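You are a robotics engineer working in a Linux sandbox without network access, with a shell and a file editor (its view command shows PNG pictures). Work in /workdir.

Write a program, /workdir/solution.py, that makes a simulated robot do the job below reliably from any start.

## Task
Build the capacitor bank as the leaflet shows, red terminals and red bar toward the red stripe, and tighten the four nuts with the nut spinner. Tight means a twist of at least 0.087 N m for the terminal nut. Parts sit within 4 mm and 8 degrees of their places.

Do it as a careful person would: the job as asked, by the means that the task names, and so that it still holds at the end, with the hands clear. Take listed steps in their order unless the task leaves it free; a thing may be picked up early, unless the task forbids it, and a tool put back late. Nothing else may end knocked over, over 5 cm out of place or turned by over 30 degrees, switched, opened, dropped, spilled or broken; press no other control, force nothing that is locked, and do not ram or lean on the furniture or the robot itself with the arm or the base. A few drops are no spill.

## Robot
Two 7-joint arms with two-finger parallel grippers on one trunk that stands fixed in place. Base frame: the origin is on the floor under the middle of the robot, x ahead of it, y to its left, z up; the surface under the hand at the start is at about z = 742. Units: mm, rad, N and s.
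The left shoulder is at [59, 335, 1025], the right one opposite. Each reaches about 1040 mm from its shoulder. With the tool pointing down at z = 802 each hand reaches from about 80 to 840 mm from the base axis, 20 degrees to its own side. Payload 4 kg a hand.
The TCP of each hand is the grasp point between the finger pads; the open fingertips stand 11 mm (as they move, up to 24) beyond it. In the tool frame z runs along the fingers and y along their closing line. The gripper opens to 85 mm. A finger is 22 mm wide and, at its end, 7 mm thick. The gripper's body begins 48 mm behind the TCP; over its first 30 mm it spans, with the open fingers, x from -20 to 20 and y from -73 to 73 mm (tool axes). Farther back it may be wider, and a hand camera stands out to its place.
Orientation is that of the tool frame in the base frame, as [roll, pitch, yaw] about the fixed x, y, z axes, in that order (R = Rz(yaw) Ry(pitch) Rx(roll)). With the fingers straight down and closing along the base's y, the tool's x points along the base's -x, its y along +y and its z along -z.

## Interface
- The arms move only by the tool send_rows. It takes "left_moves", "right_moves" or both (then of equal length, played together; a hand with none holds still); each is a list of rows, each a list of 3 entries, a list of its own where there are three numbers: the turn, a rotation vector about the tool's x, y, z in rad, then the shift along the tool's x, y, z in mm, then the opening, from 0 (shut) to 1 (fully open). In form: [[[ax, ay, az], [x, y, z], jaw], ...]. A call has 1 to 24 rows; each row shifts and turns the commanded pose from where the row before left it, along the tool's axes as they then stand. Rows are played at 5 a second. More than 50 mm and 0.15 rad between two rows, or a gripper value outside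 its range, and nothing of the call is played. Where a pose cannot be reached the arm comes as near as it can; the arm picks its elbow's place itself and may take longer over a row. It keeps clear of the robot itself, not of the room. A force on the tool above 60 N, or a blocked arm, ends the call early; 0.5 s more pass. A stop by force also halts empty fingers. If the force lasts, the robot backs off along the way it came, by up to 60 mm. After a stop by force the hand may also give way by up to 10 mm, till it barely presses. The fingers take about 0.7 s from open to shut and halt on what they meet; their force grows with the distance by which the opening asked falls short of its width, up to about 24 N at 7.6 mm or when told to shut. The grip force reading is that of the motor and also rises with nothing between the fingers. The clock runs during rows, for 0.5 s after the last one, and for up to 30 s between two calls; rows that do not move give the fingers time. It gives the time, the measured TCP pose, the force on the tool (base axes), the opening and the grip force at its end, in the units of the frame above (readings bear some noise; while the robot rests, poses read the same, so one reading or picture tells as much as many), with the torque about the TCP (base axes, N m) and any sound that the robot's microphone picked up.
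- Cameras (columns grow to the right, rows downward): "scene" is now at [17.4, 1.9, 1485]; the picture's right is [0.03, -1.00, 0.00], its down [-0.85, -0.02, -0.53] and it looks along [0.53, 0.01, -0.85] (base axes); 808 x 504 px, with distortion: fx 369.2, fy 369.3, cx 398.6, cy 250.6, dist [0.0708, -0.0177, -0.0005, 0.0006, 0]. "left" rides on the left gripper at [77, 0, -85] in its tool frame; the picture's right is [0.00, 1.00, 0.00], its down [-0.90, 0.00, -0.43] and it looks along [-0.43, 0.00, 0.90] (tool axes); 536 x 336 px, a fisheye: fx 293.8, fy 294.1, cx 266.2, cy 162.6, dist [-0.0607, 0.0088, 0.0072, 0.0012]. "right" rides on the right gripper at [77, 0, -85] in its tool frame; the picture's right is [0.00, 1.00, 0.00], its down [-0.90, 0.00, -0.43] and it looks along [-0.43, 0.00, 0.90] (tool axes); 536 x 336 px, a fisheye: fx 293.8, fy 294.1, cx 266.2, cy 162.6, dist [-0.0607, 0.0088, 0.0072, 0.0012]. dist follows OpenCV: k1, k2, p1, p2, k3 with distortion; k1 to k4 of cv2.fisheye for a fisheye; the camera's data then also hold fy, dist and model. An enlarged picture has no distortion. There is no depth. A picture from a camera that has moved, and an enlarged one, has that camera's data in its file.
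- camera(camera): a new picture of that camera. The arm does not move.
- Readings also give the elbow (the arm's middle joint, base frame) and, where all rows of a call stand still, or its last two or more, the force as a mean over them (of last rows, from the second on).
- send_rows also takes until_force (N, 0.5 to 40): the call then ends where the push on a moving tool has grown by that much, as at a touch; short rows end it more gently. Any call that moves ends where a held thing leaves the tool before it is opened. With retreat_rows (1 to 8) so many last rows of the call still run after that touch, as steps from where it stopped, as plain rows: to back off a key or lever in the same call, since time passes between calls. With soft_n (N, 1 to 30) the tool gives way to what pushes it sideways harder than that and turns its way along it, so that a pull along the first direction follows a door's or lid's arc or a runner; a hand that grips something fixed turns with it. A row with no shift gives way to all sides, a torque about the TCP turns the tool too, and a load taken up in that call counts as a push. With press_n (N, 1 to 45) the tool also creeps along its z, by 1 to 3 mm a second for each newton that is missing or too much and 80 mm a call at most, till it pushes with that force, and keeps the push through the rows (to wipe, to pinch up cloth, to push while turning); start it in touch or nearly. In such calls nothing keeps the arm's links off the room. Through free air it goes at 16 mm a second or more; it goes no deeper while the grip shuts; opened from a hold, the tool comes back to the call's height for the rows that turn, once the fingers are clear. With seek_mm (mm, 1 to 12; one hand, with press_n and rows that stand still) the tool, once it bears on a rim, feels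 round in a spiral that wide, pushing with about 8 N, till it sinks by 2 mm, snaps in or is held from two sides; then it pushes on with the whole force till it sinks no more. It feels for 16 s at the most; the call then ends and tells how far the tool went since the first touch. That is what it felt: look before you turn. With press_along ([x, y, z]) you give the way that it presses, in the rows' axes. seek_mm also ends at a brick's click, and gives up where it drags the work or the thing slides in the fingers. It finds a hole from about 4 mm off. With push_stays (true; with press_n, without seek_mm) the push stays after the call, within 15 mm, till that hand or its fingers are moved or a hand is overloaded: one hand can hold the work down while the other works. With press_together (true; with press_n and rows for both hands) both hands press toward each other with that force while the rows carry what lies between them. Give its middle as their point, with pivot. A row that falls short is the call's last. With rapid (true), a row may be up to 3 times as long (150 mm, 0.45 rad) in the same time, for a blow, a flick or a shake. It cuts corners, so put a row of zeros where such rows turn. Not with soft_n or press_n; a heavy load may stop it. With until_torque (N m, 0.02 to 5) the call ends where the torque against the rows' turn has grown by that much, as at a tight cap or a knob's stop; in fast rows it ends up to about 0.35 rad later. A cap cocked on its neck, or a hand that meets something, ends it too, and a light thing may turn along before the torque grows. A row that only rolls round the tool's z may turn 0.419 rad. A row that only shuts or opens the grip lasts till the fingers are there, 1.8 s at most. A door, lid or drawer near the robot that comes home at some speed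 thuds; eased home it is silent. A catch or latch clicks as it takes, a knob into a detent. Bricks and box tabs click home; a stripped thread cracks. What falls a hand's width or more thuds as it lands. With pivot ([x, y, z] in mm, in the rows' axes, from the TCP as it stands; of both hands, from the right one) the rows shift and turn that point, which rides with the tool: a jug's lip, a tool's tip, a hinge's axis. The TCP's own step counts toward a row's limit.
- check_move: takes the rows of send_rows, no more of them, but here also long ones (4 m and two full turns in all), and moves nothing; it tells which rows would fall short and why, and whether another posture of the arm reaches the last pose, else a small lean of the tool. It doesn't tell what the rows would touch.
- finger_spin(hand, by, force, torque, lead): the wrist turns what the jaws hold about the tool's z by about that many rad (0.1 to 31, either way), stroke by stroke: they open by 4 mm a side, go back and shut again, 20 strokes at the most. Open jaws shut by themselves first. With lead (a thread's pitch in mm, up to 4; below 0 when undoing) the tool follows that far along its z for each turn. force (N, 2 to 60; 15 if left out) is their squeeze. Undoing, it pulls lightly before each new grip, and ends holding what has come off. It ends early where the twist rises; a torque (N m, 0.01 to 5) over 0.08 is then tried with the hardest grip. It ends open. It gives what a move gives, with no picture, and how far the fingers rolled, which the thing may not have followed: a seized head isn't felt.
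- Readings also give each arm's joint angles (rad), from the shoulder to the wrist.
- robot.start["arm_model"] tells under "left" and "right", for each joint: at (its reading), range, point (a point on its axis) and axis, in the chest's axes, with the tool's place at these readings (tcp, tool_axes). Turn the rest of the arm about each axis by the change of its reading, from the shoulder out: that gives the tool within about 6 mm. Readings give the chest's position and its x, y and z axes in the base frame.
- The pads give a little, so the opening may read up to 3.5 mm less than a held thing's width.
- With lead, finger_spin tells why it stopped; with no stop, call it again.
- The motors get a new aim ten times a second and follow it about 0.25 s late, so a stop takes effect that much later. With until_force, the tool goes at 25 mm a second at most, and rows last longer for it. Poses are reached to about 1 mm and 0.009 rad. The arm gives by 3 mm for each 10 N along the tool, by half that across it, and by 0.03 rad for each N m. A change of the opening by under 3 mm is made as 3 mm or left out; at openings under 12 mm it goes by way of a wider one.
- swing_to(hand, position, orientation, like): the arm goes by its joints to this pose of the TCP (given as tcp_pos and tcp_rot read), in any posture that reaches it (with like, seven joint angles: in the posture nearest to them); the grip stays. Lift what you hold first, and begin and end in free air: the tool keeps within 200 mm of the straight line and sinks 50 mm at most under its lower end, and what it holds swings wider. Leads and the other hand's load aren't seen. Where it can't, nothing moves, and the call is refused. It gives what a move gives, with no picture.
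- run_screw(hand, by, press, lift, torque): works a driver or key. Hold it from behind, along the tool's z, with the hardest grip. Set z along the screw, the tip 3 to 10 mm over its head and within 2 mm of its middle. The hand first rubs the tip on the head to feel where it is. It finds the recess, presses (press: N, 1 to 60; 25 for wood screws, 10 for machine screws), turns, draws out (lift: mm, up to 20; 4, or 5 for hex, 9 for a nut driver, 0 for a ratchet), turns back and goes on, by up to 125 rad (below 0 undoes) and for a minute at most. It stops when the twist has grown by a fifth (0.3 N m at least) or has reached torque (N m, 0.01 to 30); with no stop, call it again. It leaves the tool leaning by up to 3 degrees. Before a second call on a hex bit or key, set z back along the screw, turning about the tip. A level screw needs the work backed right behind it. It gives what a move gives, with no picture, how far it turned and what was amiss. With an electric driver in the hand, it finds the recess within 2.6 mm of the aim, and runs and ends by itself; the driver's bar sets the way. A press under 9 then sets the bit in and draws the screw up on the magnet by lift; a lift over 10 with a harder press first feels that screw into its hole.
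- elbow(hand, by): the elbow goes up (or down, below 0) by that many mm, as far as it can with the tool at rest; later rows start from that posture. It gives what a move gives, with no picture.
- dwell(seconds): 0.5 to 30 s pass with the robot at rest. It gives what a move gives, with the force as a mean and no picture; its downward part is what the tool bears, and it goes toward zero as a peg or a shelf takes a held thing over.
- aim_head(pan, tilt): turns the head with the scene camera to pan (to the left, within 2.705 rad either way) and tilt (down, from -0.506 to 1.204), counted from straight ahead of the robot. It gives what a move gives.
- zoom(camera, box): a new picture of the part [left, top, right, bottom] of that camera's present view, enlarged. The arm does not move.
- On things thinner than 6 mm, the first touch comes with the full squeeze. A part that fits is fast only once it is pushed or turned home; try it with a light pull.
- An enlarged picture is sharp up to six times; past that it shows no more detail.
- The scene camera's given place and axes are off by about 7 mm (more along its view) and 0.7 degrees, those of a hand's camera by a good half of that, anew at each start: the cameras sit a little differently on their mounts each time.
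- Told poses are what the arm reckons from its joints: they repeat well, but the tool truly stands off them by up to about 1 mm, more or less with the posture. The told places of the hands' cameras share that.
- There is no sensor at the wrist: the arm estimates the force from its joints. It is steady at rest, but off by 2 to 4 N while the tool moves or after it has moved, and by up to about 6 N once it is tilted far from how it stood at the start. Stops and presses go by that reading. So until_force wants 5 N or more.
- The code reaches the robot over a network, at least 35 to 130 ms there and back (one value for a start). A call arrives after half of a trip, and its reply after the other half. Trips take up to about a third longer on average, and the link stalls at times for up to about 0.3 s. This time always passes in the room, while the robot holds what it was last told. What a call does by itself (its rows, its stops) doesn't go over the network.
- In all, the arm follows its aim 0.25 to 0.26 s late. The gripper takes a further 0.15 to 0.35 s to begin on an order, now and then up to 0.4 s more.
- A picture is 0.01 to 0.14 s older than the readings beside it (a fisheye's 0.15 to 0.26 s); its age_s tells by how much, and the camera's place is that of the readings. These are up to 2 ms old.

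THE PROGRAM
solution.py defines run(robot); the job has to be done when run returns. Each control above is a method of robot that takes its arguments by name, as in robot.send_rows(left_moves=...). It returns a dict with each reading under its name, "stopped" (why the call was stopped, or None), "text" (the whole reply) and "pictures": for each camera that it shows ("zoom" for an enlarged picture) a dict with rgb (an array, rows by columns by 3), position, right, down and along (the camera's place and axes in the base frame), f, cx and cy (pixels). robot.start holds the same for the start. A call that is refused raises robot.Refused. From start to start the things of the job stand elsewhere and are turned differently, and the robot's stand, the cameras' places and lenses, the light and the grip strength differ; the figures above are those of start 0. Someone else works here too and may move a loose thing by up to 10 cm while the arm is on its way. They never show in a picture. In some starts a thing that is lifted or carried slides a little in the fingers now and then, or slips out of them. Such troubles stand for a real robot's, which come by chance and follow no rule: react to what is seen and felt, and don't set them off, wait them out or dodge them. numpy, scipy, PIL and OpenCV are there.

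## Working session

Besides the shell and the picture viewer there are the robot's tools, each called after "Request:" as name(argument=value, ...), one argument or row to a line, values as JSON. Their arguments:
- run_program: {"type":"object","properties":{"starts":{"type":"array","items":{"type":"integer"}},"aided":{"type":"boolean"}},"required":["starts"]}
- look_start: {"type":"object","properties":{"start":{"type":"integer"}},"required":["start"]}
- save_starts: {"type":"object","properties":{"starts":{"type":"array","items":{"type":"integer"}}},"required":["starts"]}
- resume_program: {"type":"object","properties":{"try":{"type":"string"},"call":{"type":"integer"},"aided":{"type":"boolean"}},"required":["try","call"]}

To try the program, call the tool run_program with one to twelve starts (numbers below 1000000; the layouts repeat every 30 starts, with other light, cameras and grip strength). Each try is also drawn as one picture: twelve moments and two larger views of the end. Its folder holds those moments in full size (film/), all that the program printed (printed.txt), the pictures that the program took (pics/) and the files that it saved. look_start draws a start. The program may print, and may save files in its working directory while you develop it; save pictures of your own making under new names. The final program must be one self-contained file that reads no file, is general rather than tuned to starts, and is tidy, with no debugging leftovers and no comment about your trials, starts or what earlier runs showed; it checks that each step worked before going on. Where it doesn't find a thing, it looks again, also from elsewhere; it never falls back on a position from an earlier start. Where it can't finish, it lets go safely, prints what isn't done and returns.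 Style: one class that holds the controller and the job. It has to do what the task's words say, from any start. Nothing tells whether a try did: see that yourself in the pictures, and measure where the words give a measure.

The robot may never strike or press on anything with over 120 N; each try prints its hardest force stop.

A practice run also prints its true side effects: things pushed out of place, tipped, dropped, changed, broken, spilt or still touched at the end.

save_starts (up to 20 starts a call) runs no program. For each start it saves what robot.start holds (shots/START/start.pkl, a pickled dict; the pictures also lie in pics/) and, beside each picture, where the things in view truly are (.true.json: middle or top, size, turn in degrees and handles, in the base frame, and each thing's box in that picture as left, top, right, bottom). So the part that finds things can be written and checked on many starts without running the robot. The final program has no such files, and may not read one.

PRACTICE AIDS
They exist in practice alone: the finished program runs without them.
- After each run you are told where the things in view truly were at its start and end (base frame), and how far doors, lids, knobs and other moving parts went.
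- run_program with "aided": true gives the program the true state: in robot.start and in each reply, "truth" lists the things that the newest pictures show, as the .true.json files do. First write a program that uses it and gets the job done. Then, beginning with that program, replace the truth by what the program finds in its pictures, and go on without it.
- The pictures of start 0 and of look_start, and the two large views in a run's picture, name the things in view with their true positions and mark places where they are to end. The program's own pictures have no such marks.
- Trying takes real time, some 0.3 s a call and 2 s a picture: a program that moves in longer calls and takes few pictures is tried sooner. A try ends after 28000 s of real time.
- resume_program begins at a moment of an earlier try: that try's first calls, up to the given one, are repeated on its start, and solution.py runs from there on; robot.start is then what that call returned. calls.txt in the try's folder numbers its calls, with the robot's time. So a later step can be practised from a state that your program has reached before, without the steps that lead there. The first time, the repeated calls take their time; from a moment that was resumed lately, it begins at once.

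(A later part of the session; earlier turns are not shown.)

```bash
cd /workdir && cat dev/hook.py && cat mk.sh && cat dev/x12.py && cat dev/x7.py
```

```text
import pickle,time,traceback,os,glob,sys,builtins
np.set_printoptions(precision=2,suppress=True,linewidth=220)
T0=real();LIMIT=7800
import warnings;warnings.simplefilter('ignore')
LOG=open('log.txt','a');SPY=None
def log(*a): builtins.print(*a,file=LOG,flush=True)
def print(*a,**k): log('>>>',*a);builtins.print(f'[{SPY.n}]',*[str(x)[:150] for x in a])
def said(r): return [l.replace('; the commanded pose is now the measured one','')[:200] for l in r['text'].split('\n') if l and not l.startswith(('left','right','t:','chest','head','truth'))]
class Spy:
    def __init__(s,r,n=0):
        global SPY
        s._r=r;s.start=s.last=r.start;s.Refused=r.Refused;s.n=n;s.t=r.start['t'];SPY=s;s.truth=[]
    def __getattr__(s,k):
        f=getattr(s._r,k)
        def g(**a):
            if real()-T0>LIMIT: raise SystemError('real-time limit of the trial')
            r=f(**a);s.last=r;s.n+=1;s.t=r.get('t',s.t)
            t=r.get('truth')
            if t: s.truth=t.get('things',[]) if isinstance(t,dict) else t
            if (r.get('stopped') and 'until_force' not in a and 'until_torque' not in a) or 'seek_mm' in a or 'heard' in r['text'] or 'left the tool' in r['text']:
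                log(f'   [{s.n}] {k}',{x:y for x,y in a.items() if x in('seek_mm','press_n','until_force','until_torque')},'=>',said(r),stack())
            return r
        return g
def stack(): return '/'.join(f.name for f in traceback.extract_stack() if hasattr(Builder,f.name) and f.name not in('work','attempt','call','play','follow'))
def P6(T): return '(%.1f %.1f %.1f | %.1f %.1f %.1f)'%(*T[:3,3],*np.degrees(Rotation.from_matrix(T[:3,:3]).as_euler('xyz')))
def show(v): return np.clip(v['rgb'][...,::-1]*100,0,255).astype(np.uint8)
def overlay(v,kind,pose,blockers=(),sc=2):
    P,px,n,c=find_edges(v,kind,pose,0.7,list(blockers))
    im=cv2.resize(show(v),None,fx=sc,fy=sc,interpolation=cv2.INTER_CUBIC)
    u=project(v,place(pose,P));m=abs(((u-px)*n).sum(1))
    for a,cc,mm in zip(u,c,m): cv2.circle(im,tuple(int(x) for x in np.round((a+.5)*sc-.5)),2,(0,255,0) if cc>.3 and mm<.45 else (255,0,255),-1)
    return cv2.resize(im,None,fx=1/sc,fy=1/sc,interpolation=cv2.INTER_AREA)
def slim(v): return {k:(x.astype(np.float16) if k=='rgb' else x) for k,x in v.items() if k not in('maps','smooth')}
def fat(v):
    v=dict(v);v['rgb']=v['rgb'].astype(np.float32);v['maps']=colour_maps(v['rgb']);v['smooth']=cv2.GaussianBlur(v['rgb'],(0,0),.8);return v
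TN={'capacitor clamp plate':'plate','brown stud capacitor':'capacitor','cream insulating barrier':'barrier','red bus bar':'red bar','blue bus bar':'blue bar','wooden peg holder':'holder','nut spinner':'spinner','terminal nut':'nut'}
def tstr(t): return '%s(%d,%d,%d|%d,%d)'%(TN[t['name']],*t['centre'],t.get('yaw',0),t.get('tilt',0))
def near(kind,P):
    c=[t for t in SPY.truth if TN.get(t['name'])==kind and 'centre' in t]
    return 'T:'+tstr(min(c,key=lambda t:norm(np.array(t['centre'])-P))) if c else ''
def tr(*kinds): return ' '.join(tstr(t) for t in SPY.truth if t['name'] in TN and 'centre' in t and (not kinds or TN[t['name']] in kinds))
_locate=locate;BEST={}
def locate(views,kind,guess,spread,wide,axes,blockers=()):
    r=_locate(views,kind,guess,spread,wide,axes,blockers);n=SPY.n;tag=f'f{n:04d}_{kind.replace(" ","")}'
    log(f'   [{n}] fit {kind} q={r[1]:.2f} {P6(r[0])} d={P6(inv(guess)@r[0])}',near(kind,r[0][:3,3]))
    if r[1]>BEST.get(tag,-1):
        BEST[tag]=r[1];cv2.imwrite(tag+'.jpg',overlay(views[-1],kind,r[0],blockers))
        if r[1]<.8: pickle.dump(([slim(v) for v in views],kind,guess,spread,wide,axes,blockers,r),open(tag+'.pkl','wb'))
        elif os.path.exists(tag+'.pkl'): os.remove(tag+'.pkl')
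    return r
_candidates=Builder.candidates
def candidates(self,hand,view,name,kind,position,span):
    r=_candidates(self,hand,view,name,kind,position,span);n=SPY.n
    log(f'   [{n}] candidates {kind} at {position[:2].round()}:',*['%.2f(%d,%d,%d|%d)'%(s,*P[:3,3],np.degrees(yaw_of(P))) for s,P in r],tr(kind_of(name)))
    if 'fallen' in kind or 'nut' in kind or not r:
        pickle.dump((slim(view),hand,name,position,span,self.level[hand],dict(self.things),list(self.mounted),SPY.truth),open(f'c{n:04d}.pkl','wb'));cv2.imwrite(f'c{n:04d}.jpg',show(view))
    return r
Builder.candidates=candidates
def d(x):
    if isinstance(x,Way): return f'<{x.hand} {P6(x.grasp.frame)} -> {P6(x.goal)}>'
    if isinstance(x,list) and x and isinstance(x[0],Way): return f'{len(x)} ways'
    if isinstance(x,Grasp): return 'grasp'
    if callable(x): return x.__name__
    return P6(x) if isinstance(x,np.ndarray) and x.shape==(4,4) else '%.2f'%x if isinstance(x,float) else '['+', '.join(map(d,x))+']' if isinstance(x,(tuple,list)) else str(x)
def trace(name):
    f=getattr(Builder,name)
    def g(self,*a,**k):
        r=f(self,*a,**k);who=sys._getframe(1).f_code.co_name
        if (name,who) in(('approach','stroke'),('plan','relocate')): return r
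        h=a[0] if a and isinstance(a[0],str) and a[0] in HANDS else None;more=[]
        if name in('approach','grip'): more=['F',self.readings[h+'_force'],'w',self.readings[h+'_width']]
        if name=='check_hold' and self.held[h].name=='spinner': more=[place(r,SPINNER_TIP)]
        if name=='calibrate': more=[P6(self.correction[h]),self.level[h]]
        if name=='survey': more=[' '.join('%s(%d,%d|%d)'%(n,*P[:2,3],np.degrees(yaw_of(P))) for n,P in self.things.items() if n not in self.mounted),'\n        truth',tr()]
        if name=='plan': a=a[:1]
        log(f'[{SPY.n} t{SPY.t:.0f} r{real()-T0:.0f}] {name}',*[d(x) for x in a if not isinstance(x,dict)],'->',d(r),*more)
        return r
    setattr(Builder,name,g)
for _n in('survey','sight','examine','calibrate','plan','pick','approach','grip','check_hold','insert','confirm','put_down','relocate','take_spinner','give_spinner_back','hand_over','sees','clear_hands'):
    if hasattr(Builder,_n): trace(_n)
def mark(b,tag=''):
    b.call('dwell',seconds=.5)
    s={k:v for k,v in b.__dict__.items() if k not in('robot','readings')};s['held']={h:tuple(x) for h,x in b.held.items()}
    if s.get('overview'): s['overview']=slim(s['overview'])
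    pickle.dump(s,open(f'state{SPY.n}.pkl','wb'));log(f'=== MARK {tag} call {SPY.n} t {SPY.t} r {real()-T0:.0f}')
def begin(robot,resume=None):
    if robot.start['t']<1: return Builder(Spy(robot))
    run_,n=resume
    b=Builder.__new__(Builder);b.__dict__.update(pickle.load(open(glob.glob(f'/workdir/runs/{run_}*/state{n}.pkl')[0],'rb')))
    b.held={h:Hold(*x) for h,x in b.held.items()}
    if b.overview: b.overview=fat(b.overview)
    b.__dict__.setdefault('idle_twists',{h:[] for h in HANDS})
    b.robot=Spy(robot,n);b.readings=robot.start;return b
def snap(b,cam,tag,point=None,radius=60):
    v=b.look(cam,point,radius) if cam in HANDS else b.zoom('scene',point)
    cv2.imwrite(f's{SPY.n:04d}_{tag}.png',show(v));pickle.dump(slim(v),open(f's{SPY.n:04d}_{tag}.pkl','wb'));return v
def scenebox(b,P,w=70):
    u=project(b.overview,P);L=b.lens['scene'];c=(u-b.overview['centre'])/b.overview['f'];c=c*(1+.07*(c@c))*L['f']+[L['cx'],L['cy']]
    return [c[0]-w,c[1]-w*.62,c[0]+w,c[1]+w*.62]
def st(b,h,tag,ref=np.eye(4)):
    r=b.readings;log(f'[{SPY.n} t{SPY.t:.0f}] {tag}',P6(inv(ref)@b.tool(h)),'F',r[h+'_force'],'T',r[h+'_wrist_torque'],'w',r[h+'_width'],'q',r[h+'_joint angles'])
def ticket():
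    for i in range(99):
        try: os.close(os.open(f'/workdir/dev/tickets/{i}',os.O_CREAT|os.O_EXCL));return i
        except FileExistsError: pass
_stroke=Builder.stroke
def tnut(b,nut):
    c=[t for t in SPY.truth if t['name']=='terminal nut' and 'centre' in t and norm(np.array(t['centre'][:2])-b.things[nut][:2,3])<12]
    k=[t for t in SPY.truth if TN.get(t['name'])=='capacitor' and c and norm(np.array(t['centre'][:2])-c[0]['centre'][:2])<16]
    return '%d/%d'%(c[0]['centre'][2],(c[0]['yaw']-k[0]['yaw']+180)%360-180) if k else '-'
def stroke(self,hand,nut,start):
    notes=[];play=self.play;r=None;tip=self.tip(hand);before=tnut(self,nut)
    def spy(h,poses,**o):
        s=play(h,poses,**o);z=(place(self.tool(h),tip)-place(start,tip));z[2]=self.rim_height(h);who=[sys._getframe(k).f_code.co_name for k in(1,2)]
        if 'proves_tight' in who: notes.append('%.2f:%s'%(self.twist(h),tnut(self,nut)[4:]))
        elif who[0]=='free_socket': notes.append('P%.1f'%z[2] if o else 'up%.1f<%s>'%(z[2],tnut(self,nut)))
        elif 'until_force' in o: notes.append('L(%.1f %.1f %.1f)'%(*z,))
        elif 'until_torque' in o: notes.append('T(%.1f %.1f %.1f)%s%.2f'%(*z,'@%.2f!'%self.turn_from(h,start) if s else '',self.twist(h)))
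        elif o: notes.append('U<%s>'%tnut(self,nut)[4:])
        return s
    self.play=spy
    try: r=_stroke(self,hand,nut,start)
    finally:
        del self.play
        log(f'[{SPY.n} t{SPY.t:.0f} r{real()-T0:.0f}] stroke {nut}',before,*notes,'idle %.2f'%np.mean(self.idle_twists[hand]),tnut(self,nut),tr('plate'),r,'TIGHT'*(nut in self.tight))
    return r
Builder.stroke=stroke
_lengthen=Builder.lengthen
def lengthen(self,hand,by):
    _lengthen(self,hand,by)
    if by: log(f'   [{SPY.n}] lengthen {by:.1f} ->',self.tip(hand))
Builder.lengthen=lengthen
#!/bin/bash
cd /workdir; cat src/main.py dev/hook.py dev/$1.py > solution.py; rm -rf dev/tickets; mkdir dev/tickets; python3 -m py_compile solution.py && date
def run(robot):
    global LIMIT,SLACK
    b=begin(robot,('021_start161',465));LIMIT=real()-T0+1500;h='left';nut='nut 1'
    try:
        log('replay took',real()-T0)
        b.tighten(nut);log(tr())
        for SLACK in(.16,.16,.32,.16,.02,.16,.16,.16,.16):
            tip=b.tip(h);p=place(b.tool(h),tip)
            start=b.tool(h)@frame(tip,(0,0,-np.pi/3+.1))@frame(-tip) if roll_of(h,b.tool(h))<-1 else b.tool(h)
            start=lifted(start,b.stud(nut)[2,3]+4-p[2]);b.move(h,lifted(start,1))
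            b.tight.clear();global STROKE;STROKE=min(roll_of(h,start)+2.7,2.5);b.stroke(h,nut,start)
    except BaseException as e: log(traceback.format_exc()[-600:]);print('EXC',repr(e))
_attempt=Builder.attempt
def attempt(self,trials,step,*a):
    r=_attempt(self,trials,step,*a);mark(self,f'{step.__name__} {a} {r}');return r
Builder.attempt=attempt
def run(robot):
    try: begin(robot).work()
    except Exception as e: log(traceback.format_exc());print('EXC',repr(e))
```

```bash
cd /workdir && sed -n 1,520p src/main.py
```

```text
"""Builds the capacitor bank from its leaflet and tightens the four nuts with the nut spinner."""
from collections import Counter, namedtuple

import cv2
import numpy as np
from numpy.linalg import inv, norm
from scipy.spatial.transform import Rotation

# The robot and the table, in mm. ACROSS is how far a hand may go to the other side while the other arm is parked.
HANDS = ("left", "right")
SIDE = {"left": 1, "right": -1}
SHOULDER = {"left": np.array([59.0, 335.0, 1025.0]), "right": np.array([59.0, -335.0, 1025.0])}
ACROSS = {"left": 240.0, "right": 170.0}
UPPER_ARM, FOREARM, WRIST_TO_TCP = 420.8, 314.4, 309.0
LEAST_SPAN, MOST_SPAN, MOST_ROLL = 246.0, 725.0, 2.95
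FULL_OPENING = 85.0
TABLE = 742.0
CRUISE, PARKED = TABLE + 210, TABLE + 438
MAT = np.array([0.52, 1.0, 1.06], np.float32)

# The parts, in mm. A part's frame lies in the middle of its underside; the plate's stripe is toward its -y.
# The spinner's frame lies on its axis in the yellow collar, with x toward the socket.
RINGS = (-31.0, 31.0)
ROWS = (-11.0, 11.0)
PEGS = (-63.0, -21.0, 21.0, 63.0)
PLATE_TOP, CAN_TOP, COLLAR_TOP, STUD_TOP = 5.0, 80.0, 85.3, 96.0
HOLDER_TOP, PEG_TOP, NUT_HEIGHT, BAR_THICKNESS = 8.0, 16.0, 4.8, 2.7
BAR_TOP = PLATE_TOP + COLLAR_TOP + BAR_THICKNESS
TAB_TIP = (0.0, -5.2, 27.2)
SPINNER_TIP = (134.3, 0.0, 0.0)
LEAFLET_LEAN = 0.472
BARS = ("red bar", "blue bar")
CAPACITORS = ("capacitor 1", "capacitor 2")
STUDS = {"nut 1": (RINGS[0], ROWS[0]), "nut 2": (RINGS[1], ROWS[1]), "nut 3": (RINGS[1], ROWS[0]), "nut 4": (RINGS[0], ROWS[1])}
LOOSE = ("leaflet", "holder", "spinner", "barrier") + BARS + CAPACITORS

# For each kind of part: how high over its seat it first meets the bank, and how much wider the fingers open to leave it.
SEATING = {"capacitor": (25, 12), "barrier": (16, 7), "red bar": (10.7, 7), "blue bar": (10.7, 7)}

# A stroke's turn (five flats and half the socket's play) and the wrist's roll at its start; the push, in N, that keeps
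# the bank from turning on the mat; and the twist to reach: 0.087 N m, the socket's friction and a margin for the noise.
STROKE, WOUND_ROLL = np.radians(314), 2.8
PUSH, TIGHT = 11, 0.22

# The turn that takes a nut from its stud's tip down to the bar (at 1 mm a turn), and the one back to the middle of the socket's play.
THREAD, SLACK = 6 * 2 * np.pi, 0.16

# A grasp: the tool's frame in the thing's frame, the thing's width there, the opening to come with, and how much
# worse it is than the best grasp. A hold: what a hand has, its frame in the tool's frame, and its width.
# A way: the hand and grasp to take a thing with, and the tool's pose at the place where it is to go.
Grasp = namedtuple("Grasp", "frame width opening drawback")
Hold = namedtuple("Hold", "name frame width")
Way = namedtuple("Way", "hand grasp goal")


# Geometry

def frame(position=(0, 0, 0), turn=(0, 0, 0)):
    """The 4 x 4 frame with that origin and rotation vector, or a stack of them."""
    result = np.zeros(np.shape(position)[:-1] + (4, 4))
    result[..., :3, :3] = Rotation.from_rotvec(turn).as_matrix()
    result[..., :3, 3] = position
    result[..., 3, 3] = 1
    return result


def flat(x, y, z, yaw=0.0):
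    return frame((x, y, z), (0, 0, yaw))


def downward(x, y, z, yaw):
    """A tool frame with the fingers straight down and its x axis toward yaw."""
    return flat(x, y, z, yaw) @ frame(turn=(np.pi, 0, 0))


def lifted(pose, by):
    return frame((0, 0, by)) @ pose


def backed(tool, by):
    return tool @ frame((0, 0, -by))


def turn_of(pose):
    return Rotation.from_matrix(pose[:3, :3]).as_rotvec()


def yaw_of(pose):
    return np.arctan2(pose[1, 0], pose[0, 0])


def apart(first, second):
    """The distance between two frames, seen from above."""
    return norm((first - second)[:2, 3])


def between(start, goal, step, turn):
    """Poses along the straight way from start to goal, at most step mm and turn rad from each other."""
    shift, spin = goal[:3, 3] - start[:3, 3], turn_of(inv(start) @ goal)
    count = int(max(1, np.ceil(norm(shift) / step), np.ceil(norm(spin) / turn)))
    return [frame(shift * part) @ start @ frame(turn=spin * part) for part in np.arange(1, count + 1) / count]


def wrap(angle):
    return (angle + np.pi) % (2 * np.pi) - np.pi


def place(pose, points):
    return np.asarray(points, float) @ pose[:3, :3].T + pose[:3, 3]


def grid(xs, ys, zs):
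    return np.array([(x, y, z) for x in xs for y in ys for z in zs], float)


def shares(count):
    """The middles of about count equal shares of the span from 0 to 1."""
    return (np.arange(round(count)) + 0.5) / max(1, round(count))


def contour(x, y, half_x, half_y, corner, z, spacing=2.0):
    """Points round a level rectangle with rounded corners (or a circle), and their outward normals."""
    points, normals = [], []
    for quarter in range(4):
        axes = flat(0, 0, 0, quarter * np.pi / 2)[:3, :3]
        out, across = (half_x, half_y) if quarter % 2 == 0 else (half_y, half_x)
        for part in shares(2 * (across - corner) / spacing):
            points.append(axes @ (out, (2 * part - 1) * (across - corner), 0))
            normals.append(axes[:, 0])
        for angle in shares(corner * np.pi / 2 / spacing) * np.pi / 2:
            normals.append(axes @ (np.cos(angle), np.sin(angle), 0))
            points.append(axes @ (out - corner, across - corner, 0) + corner * normals[-1])
    return np.array(points) + (x, y, z), np.array(normals)


def circle(x, y, radius, z, spacing=2.0):
    return contour(x, y, radius, radius, radius, z, spacing)


def solid_points(solids):
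    """Points spread through solids, each given as (x, y, half length, half width, bottom, top, corner radius)."""
    points = []
    for x, y, half_x, half_y, bottom, top, corner in solids:
        box = grid(np.linspace(-half_x, half_x, 5), np.linspace(-half_y, half_y, 2 + int(half_y / 6)), np.linspace(bottom, top, 4))
        core = np.clip(box, (corner - half_x, corner - half_y, bottom), (half_x - corner, half_y - corner, top))
        rim = (box - core) * corner / np.maximum(norm(box - core, axis=1, keepdims=True), corner + 1e-9)
        points.append(core + rim + (x, y, 0))
    return np.vstack(points)


def clearance(points, pose, solids):
    """How far each point is from the solids of a thing in that pose; below zero inside them."""
    local = place(inv(pose), points)
    nearest = np.full(local.shape[:-1], np.inf)
    for x, y, half_x, half_y, bottom, top, corner in solids:
        beyond = abs(local[..., :2] - (x, y)) - (half_x - corner, half_y - corner)
        aside = norm(np.maximum(beyond, 0), axis=-1) + np.minimum(beyond.max(axis=-1), 0) - corner
        over = np.maximum(bottom - local[..., 2], local[..., 2] - top)
        distance = np.hypot(np.maximum(aside, 0), np.maximum(over, 0)) + np.minimum(np.maximum(aside, over), 0)
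        nearest = np.minimum(nearest, distance)
    return nearest


# The robot's shape

MOUNT = frame((77, 0, -85), (0, -0.4447, 0)) @ flat(0, 0, 0, np.pi / 2)


def other_hand(hand):
    return HANDS[hand == "left"]


def bearing(hand, position):
    """Distance and direction of a position from the hand's shoulder, seen from above."""
    x, y = position[:2] - SHOULDER[hand][:2]
    return np.hypot(x, y), np.arctan2(y, x)


def reach(height):
    """How far from its shoulder a downward hand gets at that height."""
    return np.sqrt(MOST_SPAN ** 2 - (height + WRIST_TO_TCP - SHOULDER["left"][2]) ** 2)


def roll_of(hand, tool):
    """The wrist's roll in that downward pose; at zero the camera is on the far side."""
    return wrap(yaw_of(tool) - bearing(hand, tool[:3, 3])[1])


def above(hand, position, height, roll):
    """The reachable downward pose at that height that is nearest to position."""
    own_side = np.array([position[0], SIDE[hand] * max(SIDE[hand] * position[1], -ACROSS[hand])])
    distance, direction = bearing(hand, own_side)
    x, y = SHOULDER[hand][:2] + np.clip(distance, 250, reach(height)) * np.array([np.cos(direction), np.sin(direction)])
    return downward(x, y, height, direction + roll)


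def rolled(hand, point, roll, tip):
    """The downward pose with that roll of the wrist in which tip, given in the tool's frame, is at point."""
    return downward(*point, bearing(hand, point)[1] + roll) @ frame(-tip)


def posture(hand, tool):
    """With the elbow straight up: the span from shoulder to wrist, and the arm's direction, lean and bend."""
    wrist = place(tool, (0, 0, -WRIST_TO_TCP))
    distance, direction = bearing(hand, wrist)
    span = norm(wrist - SHOULDER[hand])
    bend = np.arccos(np.clip((span ** 2 - UPPER_ARM ** 2 - FOREARM ** 2) / (2 * UPPER_ARM * FOREARM), -1, 1))
    lean = np.arctan2(distance, wrist[2] - SHOULDER[hand][2]) - np.arctan2(FOREARM * np.sin(bend), UPPER_ARM + FOREARM * np.cos(bend))
    return span, direction, lean, bend


def ease_of(hand, tool):
    """How well the arm gets to that pose and back from it: below zero it does not, and one is as good as it gets."""
    span, direction, lean, bend = posture(hand, tool)
    forearm = (flat(0, 0, 0, direction) @ frame(turn=(0, lean + bend, 0)))[:3, 2]
    tilt = np.arccos(np.clip(-tool[2, 2], -1, 1))
    return min(1, (MOST_SPAN - posture(hand, backed(tool, 30))[0]) / 40, (span - LEAST_SPAN) / 20,
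               (2.0 - np.arccos(np.clip(forearm @ tool[:3, 2], -1, 1))) / 0.15,
               (MOST_ROLL - 0.5 * tilt - abs(roll_of(hand, tool))) / 0.4, (ACROSS[hand] + SIDE[hand] * tool[1, 3]) / 25)


def fingertip(opening):
    """How far the fingertips stand beyond the TCP."""
    return np.sqrt(57 ** 2 - (opening / 2 - 6.3) ** 2) - 33


def gripper_solids(opening):
    """The gripper in its tool frame: body, wrist, camera and, from the fifth on, the fingers."""
    inner, tip = opening / 2, fingertip(opening)
    solids = [(0, 0, 20, min(73, 63 + inner / 3), -78, -48, 0), (0, 0, 45, 45, -200, -78, 45), (55, 0, 15, 45, -150, -120, 0),
              (84, 0, 18, 22, -120, -78, 0), (0, 0, 20, min(73, inner + 50), -50, tip - 52, 0)]
    for side in (-1, 1):
        solids += [(0, side * (inner + 3.5), 11, 3.5, tip - 37.5, tip, 0),
                   (0, side * (inner + 9.5), 8, 3, tip - 37.5, tip - 6, 0),
                   (0, side * (inner + 15), 14, 15, tip - 52, tip - 37.5, 0)]
    return solids


# The things: their shapes, and how they are taken. A fallen part has a level frame on the table under it.

BAR_SOLIDS = [(0, 0, 41, 7, 0, BAR_THICKNESS, 2), (0, -5.2, 8.5, 1.2, 0, 26.5, 0)]
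FALLEN_BAR_SOLIDS = [(1, 0, 4, 41, 0, 14, 0), (14, 0, 12.5, 8.5, 0, 10, 0)]

SOLIDS = {
    "plate": [(0, 0, 75, 42, 0, PLATE_TOP, 0)] + [(x, 0, 29.5, 29.5, 0, 27, 29.5) for x in RINGS],
    "capacitor": [(0, 0, 24.5, 24.5, 0, CAN_TOP, 24.5)] + [(0, y, 5.9, 5.9, CAN_TOP, COLLAR_TOP, 5.9) for y in ROWS]
                 + [(0, y, 3, 3, COLLAR_TOP, STUD_TOP, 3) for y in ROWS],
    "barrier": [(0, 0, 46, 23, 0, 2.5, 3), (0, 0, 45, 1.25, 0, 10, 0), (0, 0, 15, 1.25, 0, 22, 0)],
    "red bar": BAR_SOLIDS,
    "blue bar": BAR_SOLIDS,
    "holder": [(0, 0, 80, 18, 0, HOLDER_TOP, 0)] + [(x, 0, 4, 4, HOLDER_TOP, PEG_TOP, 4) for x in PEGS],
    "nut": [(0, 0, 5.4, 5.4, 0, NUT_HEIGHT, 5.4)],
    "stud": [(0, 0, 3, 3, -10, 0, 3)],
    "spinner": [(-42.5, 0, 52.5, 15, -15, 15, 10), (125, 0, 8, 4, -4, 4, 0), (60, 0, 50, 1.3, -1.3, 1.3, 0)],
    "leaflet": [(0, 50, 210, 50, 0, 297, 0)],
    "fallen capacitor": [(0, 0, 40, 25, 0, 50, 0), (48, 0, 8, 14, 11, 39, 0)],
    "fallen barrier": [(0, 0, 46, 18, 0, 32, 0)],
    "fallen red bar": FALLEN_BAR_SOLIDS,
    "fallen blue bar": FALLEN_BAR_SOLIDS,
    "fallen nut": [(0, 0, 5.8, 5.8, 0, 10, 5.8)],
}


def grasp_at(tips, yaw, width, opening, drawback=0.0, tilt=(0, 0), aside=0.0):
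    """The grasp with that point between the fingertips, aside from their middle; yaw and tilt are in degrees."""
    tool = downward(*tips, np.radians(yaw)) @ frame(turn=np.radians([*tilt, 0])) @ frame((-aside, 0, -fingertip(width)))
    return Grasp(tool, width, opening, drawback)


def grasps_at(tips, yaws, width, opening, drawback=0.0):
    """Grasps from straight above and, for places at the ends of the reach, with a small lean."""
    return [grasp_at(tips, yaw, width, opening, drawback + abs(lean) / 35, (0, lean)) for lean in (0, 10, -10) for yaw in yaws]


BAR_GRASPS = grasps_at((0, -5.2, 13), (0, 180), 2.5, 16) + grasps_at((0, -5.2, 14), (90, -90), 18.5, 30, 0.35)
FALLEN_BAR_GRASPS = [grasp_at((17, 0, 2.6), 0, 19, 32, tilt=(0, -10))]

# A nut is held a little aside, so that on one side the fingers' corners clear the nut next to it in the bank,
# or far aside, to get it away from a peg.
NUT_ASIDE = 1.7
GRASPS = {
    "capacitor": grasps_at((0, 0, 54), (0, 180), 50, 70) + grasps_at((0, 0, 54), (25, -25, 155, -155), 50, 70, 0.1)
                 + grasps_at((0, 0, 54), (55, -55, 90, -90, 125, -125), 50, 70, 0.3),
    "barrier": grasps_at((0, 0, 5.5), (0, 180), 2.5, 20) + grasps_at((0, 0, 12.5), (90, -90), 30, 44, 0.35),
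    "red bar": BAR_GRASPS,
    "blue bar": BAR_GRASPS,
    "nut": [grasp_at((0, 0, 1.1), yaw, 10, 18, aside=aside) for aside in (-NUT_ASIDE, NUT_ASIDE, -7, 7) for yaw in range(30, 360, 60)],
    "spinner": [grasp_at((0, 0, -10), 0, 27, 50)],
    "fallen capacitor": [grasp_at((-2.7, 0, 16.2), 0, 50, 68, tilt=(0, -28))],
    "fallen barrier": [grasp_at((0, 10.5, 24), yaw, 2.5, 18, tilt=(tilt, 0)) for yaw, tilt in ((0, -50), (180, 50))],
    "fallen red bar": FALLEN_BAR_GRASPS,
    "fallen blue bar": FALLEN_BAR_GRASPS,
    "fallen nut": [grasp_at((0, 0, 2), yaw, 10, 20) for yaw in range(0, 360, 30)],
}

# A nut on its edge ends up held across its rim or by its faces. Makeshift grasps only serve to get a thing out of a tight spot.
EDGE_GRASPS = [grasp_at((0, 0, 2), 0, 10, 20), grasp_at((0, 0, 2), 90, NUT_HEIGHT, 20)]
MAKESHIFT_BAR_GRASPS = [grasp_at((1.3, y, 4), yaw, BAR_THICKNESS, 16) for y in (-28, 28) for yaw in (90, -90)]
MAKESHIFT_GRASPS = {
    "nut": [grasp_at((0, 0, 1.1), yaw, 10.5, 17, aside=8) for yaw in range(0, 360, 10)],
    "spinner": [grasp_at((x, 0, -10), yaw, 28, 46) for x in (0, -40, -70) for yaw in (0, 180)],
    "fallen capacitor": [grasp_at((x, 0, 17), yaw, 50, 60) for x in (-25, 0, 25) for yaw in (0, 180)],
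    "fallen red bar": MAKESHIFT_BAR_GRASPS,
    "fallen blue bar": MAKESHIFT_BAR_GRASPS,
}
DRIVING_GRASPS = [Grasp(frame((-48, 0, 0), (0, np.pi / 2, 0)) @ flat(0, 0, 0, turn), 29.5, 56, 0) for turn in (np.pi / 2, -np.pi / 2)]

# How things lie on the table, if not level, and how a fallen part is turned and held to leave it standing.
LYING = {"spinner": frame((0, 0, 13.3), (0, 0.038, 0)), "leaflet": frame(turn=(-LEAFLET_LEAN, 0, 0))}
RIGHTED = {
    "fallen capacitor": frame((0, 0, 40), np.radians([0, -90, 0])) @ frame((0, 0, -25)),
    "fallen barrier": frame((0, 0, 27), np.radians([100, 0, 0])) @ frame((0, -10.5, -24)),
    "fallen red bar": frame((0, 0, 22), np.radians([0, -72, 0])) @ frame((-17, 0, -2.6)),
    "fallen blue bar": frame((0, 0, 22), np.radians([0, -72, 0])) @ frame((-17, 0, -2.6)),
    "fallen nut": frame((0, 0, 18), np.radians([0, -50, 0])) @ frame((0, 0, -2)),
}


def kind_of(name):
    return name.rstrip(" 1234")


def lying(kind):
    return LYING.get(kind, np.eye(4))


def top_of(kind):
    return max(solid[5] for solid in SOLIDS[kind])


def radius_of(kind):
    return norm(solid_points(SOLIDS[kind])[:, :2], axis=1).max()


def ways_to(kind, poses, grasps=GRASPS):
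    """All ways of bringing a thing of that kind into one of these poses."""
    return [Way(hand, grasp, pose @ grasp.frame) for hand in HANDS for grasp in grasps.get(kind, ()) for pose in poses]


def middle_of(kind, pose):
    """The point to look at when a thing is measured."""
    return place(pose, {"capacitor": (0, 0, CAN_TOP), "spinner": (20, 0, 0)}.get(kind, (0, 0, 0)))


# The things' colours, by which they are found

def ramp(value, low, high):
    return np.clip((value - low) / (high - low), 0, 1)


def colour_maps(rgb):
    """How well each pixel fits each colour; rgb is scaled so that the mat reads as MAT."""
    red, green, blue = cv2.split(cv2.GaussianBlur(rgb, (0, 0), 0.9))
    total = red + green + blue + 0.25
    warm, yellow, light = (red - (green + blue) / 2) / total, (green - blue) / total, total / 2.83
    neutral = ramp(abs(warm - 0.02), 0.13, 0.08) * ramp(abs(yellow - 0.02), 0.10, 0.06)
    maps = {
        "blue": ramp(yellow, -0.07, -0.13),
        "red": ramp(warm - 1.5 * yellow, 0.15, 0.28),
        "reddish": ramp(warm - 1.5 * yellow, 0.02, 0.08) * ramp(warm, 0.03, 0.09),
        "tan": ramp(warm, 0.05, 0.11) * ramp(yellow, 0.03, 0.07) * ramp(yellow, 0.27, 0.21),
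        "yellow": ramp(yellow, 0.14, 0.20),
        "grey": neutral * ramp(yellow, 0.06, 0.03),
        "light": neutral * ramp(light, 0.9, 1.25),
        "dark": neutral * ramp(light, 1.15, 0.85),
    }
    maps["mat"] = ramp(warm, -0.06, -0.12) * (1 - maps["blue"])
    maps["ground"] = np.maximum(maps["mat"], ramp(warm, 0.04, 0.09) * ramp(yellow, 0.02, 0.05))
    maps.update({"not " + colour: 1 - maps[colour] for colour in ("mat", "light")})
    maps["any"] = np.full_like(light, 0.5)
    return maps


def on_leaflet(xs, heights):
    return grid(xs, [0], heights) @ np.array([[1, 0, 0], [0, 0, 0], [0, np.tan(LEAFLET_LEAN), 1]])


def on_fallen_barrier(xs, ys):
    return place(frame((0, 0, 16.7), (np.radians(40), 0, 0)), grid(xs, ys, [0]))


def bar_patches(colour):
    return [(colour, grid([-17, -12, -6, 0, 6, 12, 17], [-2, 3], [3]), 1.5),
            ("tan", grid([-38, -24, 24, 38], [-3, 3], [3]), 1),
            ("not mat", grid([-6, 0, 6], [-5.2], [15, 24]), 0.7),
            ("mat", contour(0, 0, 45, 11, 2, 1, 9)[0], 0.7)]


def fallen_bar_patches(colour):
    return [(colour, grid([7, 10, 13], [-6, 0, 6], [5]), 1.5),
            ("tan", grid([18, 21, 24], [-6, 6], [2]), 1.5),
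            ("not mat", grid([1.3], [-39, -30, -20, 20, 30, 39], [12]), 1.5),
            ("mat", np.vstack([grid([16, 23], [-11.5, 11.5], [1]), grid([29.5], [-5, 5], [1])]), 1),
            ("mat", np.vstack([grid([-7, 10], [-35, -20, 20, 35], [7]), grid([1.3], [-45, 45], [7])]), 1)]


# What each kind of thing looks like: (colour, points in the level frame under it, weight).
PATCHES = {
    "plate": [("grey", np.vstack([grid([-69, 69], [-25, -8, 8, 25], [5]), grid([-55, -25, 0, 25, 55], [36], [5])]), 1),
              ("reddish", grid(np.arange(-45, 46, 10), [-36.5], [5]), 1),
              ("mat", contour(0, 0, 80, 47, 2, 2, 18)[0], 1)],
    "capacitor": [("reddish", circle(0, 0, 22.3, 80, 9)[0], 1),
                  ("dark", np.vstack([grid([-14, 14], [-3, 3, 9], [80]), grid([-9, 9], [2], [80])]), 1),
                  ("red", circle(0, -11, 7.8, 80, 4)[0], 0.7),
                  ("not mat", grid([0], [0], [35, 45, 55]), 0.5),
                  ("mat", circle(0, 0, 33, 45, 12)[0], 0.7)],
    "barrier": [("light", np.vstack([grid([-42, -19, 0, 19, 42], [-19, -9, 9, 19], [3]), grid([-31, 31], [-20, 20], [3])]), 1.5),
                ("not light", grid([-33, -29, 29, 33], [-11, 11], [2]), 1),
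                ("mat", contour(0, 0, 50, 27, 2, 1, 12)[0], 1)],
    "red bar": bar_patches("red"),
    "blue bar": bar_patches("blue"),
    "holder": [("tan", grid([-76, -52, -42, -32, -10, 0, 10, 32, 42, 52, 76], [-13, 13], [8]), 2),
               ("mat", contour(0, 0, 85, 24, 2, 4, 16)[0], 1)],
    "nut": [("grey", circle(0, 0, 4.2, 5, 2)[0], 1), ("ground", circle(0, 0, 9.5, 3, 3)[0], 2)],
    "spinner": [("yellow", grid([-90, -84], [-8, 8], [17]), 1),
                ("dark", grid([-65, -52, -39, -26], [-9, 0, 9], [17]), 1),
                ("yellow", grid([-5, 3], [-7, 0, 7], [17]), 1),
                ("not mat", grid(np.arange(25, 130, 10), [0], [12]), 1),
                ("mat", grid(np.arange(25, 100, 12), [-8, 8], [12]), 1)],
    "leaflet": [("light", np.vstack([on_leaflet(np.arange(-195, 196, 30), [8]), on_leaflet([-204, 204], [30, 60, 90])]), 2),
                ("not light", on_leaflet([-45, -15, 15, 90, 135, 180], [55]), 1),
                ("mat", grid(np.arange(-195, 196, 30), [-8], [0]), 1),
                ("not light", on_leaflet([-218, 218], [10, 25, 40]), 0.4)],
    "fallen capacitor": [("reddish", np.vstack([grid([-36, -12, 12, 36], [-22, 22], [32]), grid([-36, -12, 12, 36], [-10, 10], [47])]), 2),
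                         ("not mat", grid([46, 50], [-12, -8, -4, 0, 4, 8, 12], [25]), 0.4),
                         ("mat", grid([-47], [-12, 0, 12], [25]), 0.7),
                         ("mat", np.vstack([grid([-30, 0, 30], [-29, 29], [25]), grid([47], [-21, 21], [25])]), 1)],
    "fallen barrier": [("light", on_fallen_barrier([-43, -20, 0, 20, 43], [-20, 0, 20]), 2),
                       ("not light", on_fallen_barrier([-34, -28, 28, 34], [-11, 11]), 1),
                       ("not light", np.vstack([on_fallen_barrier([-49, 49], [-20, 0, 20]), on_fallen_barrier([-35, 0, 35], [-27, 27])]), 2)],
    "fallen red bar": fallen_bar_patches("red"),
    "fallen blue bar": fallen_bar_patches("blue"),
    "fallen nut": [("grey", grid([-1.2, 1.2], [-1.2, 1.2], [10]), 1), ("ground", circle(0, 0, 8.5, 5, 3)[0], 2)],
}


def project(view, points):
    seen = place(inv(view["camera"]), points)
    return seen[..., :2] / np.maximum(seen[..., 2:], 1.0) * view["f"] + view["centre"]


def sample(image, pixels, border=cv2.BORDER_REPLICATE):
    return cv2.remap(image, pixels.astype(np.float32), None, cv2.INTER_LINEAR, borderMode=border, borderValue=0.2)


def rise_between(before, after, middle):
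    """How many mm the things round middle have risen from one picture to the next."""
    points = middle + grid(range(-25, 26), range(-25, 26), [0])[None]
    seen = sample(before["smooth"], project(before, points))
    return np.argmin([abs(sample(after["smooth"], project(after, points + (0, 0, rise))) - seen).mean() for rise in range(14)])


def search(view, kind, low, high, height, count=1, cell=2.0):
    """The places between the corners low and high where a thing of that kind, lying at that height, fits the picture best.

    Returns pairs of a score from 0 to 1 and a frame, the best first.
    """
    patches = PATCHES[kind]
    pad = int(max(norm(points[:, :2], axis=1).max() for _, points, _ in patches) / cell) + 2
    xs, ys = (start + cell * np.arange(-pad, (end - start) // cell + pad) for start, end in zip(low, high))
    rows, columns = len(xs) - 2 * pad, len(ys) - 2 * pad
    plane = np.stack(np.meshgrid(xs, ys, [height], indexing="ij"), axis=-1)[:, :, 0]
    layers = {(colour, z): sample(view["maps"][colour], project(view, plane + (0, 0, z)), cv2.BORDER_CONSTANT)
              for colour, points, _ in patches for z in set(points[:, 2])}
    yaws = np.arange(-120, -59, 2) if kind == "leaflet" else [0] if "nut" in kind else np.arange(-180, 180, 4)
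    best, best_yaw = np.zeros((rows, columns)), np.zeros((rows, columns))
    for yaw in np.radians(yaws):
        total = 0
        for colour, points, weight in patches:
            cells = np.rint(place(flat(0, 0, 0, yaw), points)[:, :2] / cell).astype(int) + pad
            found = sum(layers[colour, z][i:i + rows, j:j + columns] for (i, j), z in zip(cells, points[:, 2]))
            total = total + weight * np.log(0.02 + found / len(points))
        score = np.exp(total / sum(weight for _, _, weight in patches))
        best_yaw[score > best] = yaw
        best = np.maximum(best, score)
    places = []
    for _ in range(count):
        i, j = np.unravel_index(best.argmax(), best.shape)
        places.append((best[i, j], flat(xs[i + pad], ys[j + pad], height, best_yaw[i, j]) @ lying(kind)))
        best[np.hypot(*np.ogrid[-i:rows - i, -j:columns - j]) * cell < min(35, 1.3 * radius_of(kind))] = 0
    return places


# The things' edges, by which they are measured

def level_edge(outline, inside, outside="any", keep=slice(None)):
    """An edge to look for: its points, their tangents and outward normals, and the colours on its two sides."""
    points, normals = outline[0][keep], outline[1][keep]
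    return points, np.cross((0, 0, 1), normals), normals, inside, outside


def facing(outline, eye):
    return np.sum((eye - outline[0]) * outline[1], axis=1) > 0


def far_edge(outline, eye, inside, outside="any"):
    return level_edge(outline, inside, outside, ~facing(outline, eye))


def slab_edge(outline, thickness, eye, inside, outside="any", keep=slice(None)):
    """The border of a flat piece: the foot of the sides that face the eye, and the top of the others."""
    points = outline[0] + np.outer(~facing(outline, eye), (0, 0, thickness))
    return level_edge((points, outline[1]), inside, outside, keep)


def hole(outline):
    return outline[0], -outline[1]


def flanks(centres, axis, radius, eye, inside, outside="any"):
    """The two side lines of a round rod as the eye sees them."""
    toward = np.cross(axis, np.cross(eye - centres, axis))
    distance = norm(toward, axis=1, keepdims=True)
    toward, cosine = toward / distance, np.minimum(np.reshape(radius, (-1, 1)) / distance, 1)
    normals = [cosine * toward + side * np.sqrt(1 - cosine ** 2) * np.cross(axis, toward) for side in (-1, 1)]
    points = np.vstack([centres + np.reshape(radius, (-1, 1)) * normal for normal in normals])
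    return points, np.tile(axis, (len(points), 1)).astype(float), np.vstack(normals), inside, outside


def hexagon(z):
```

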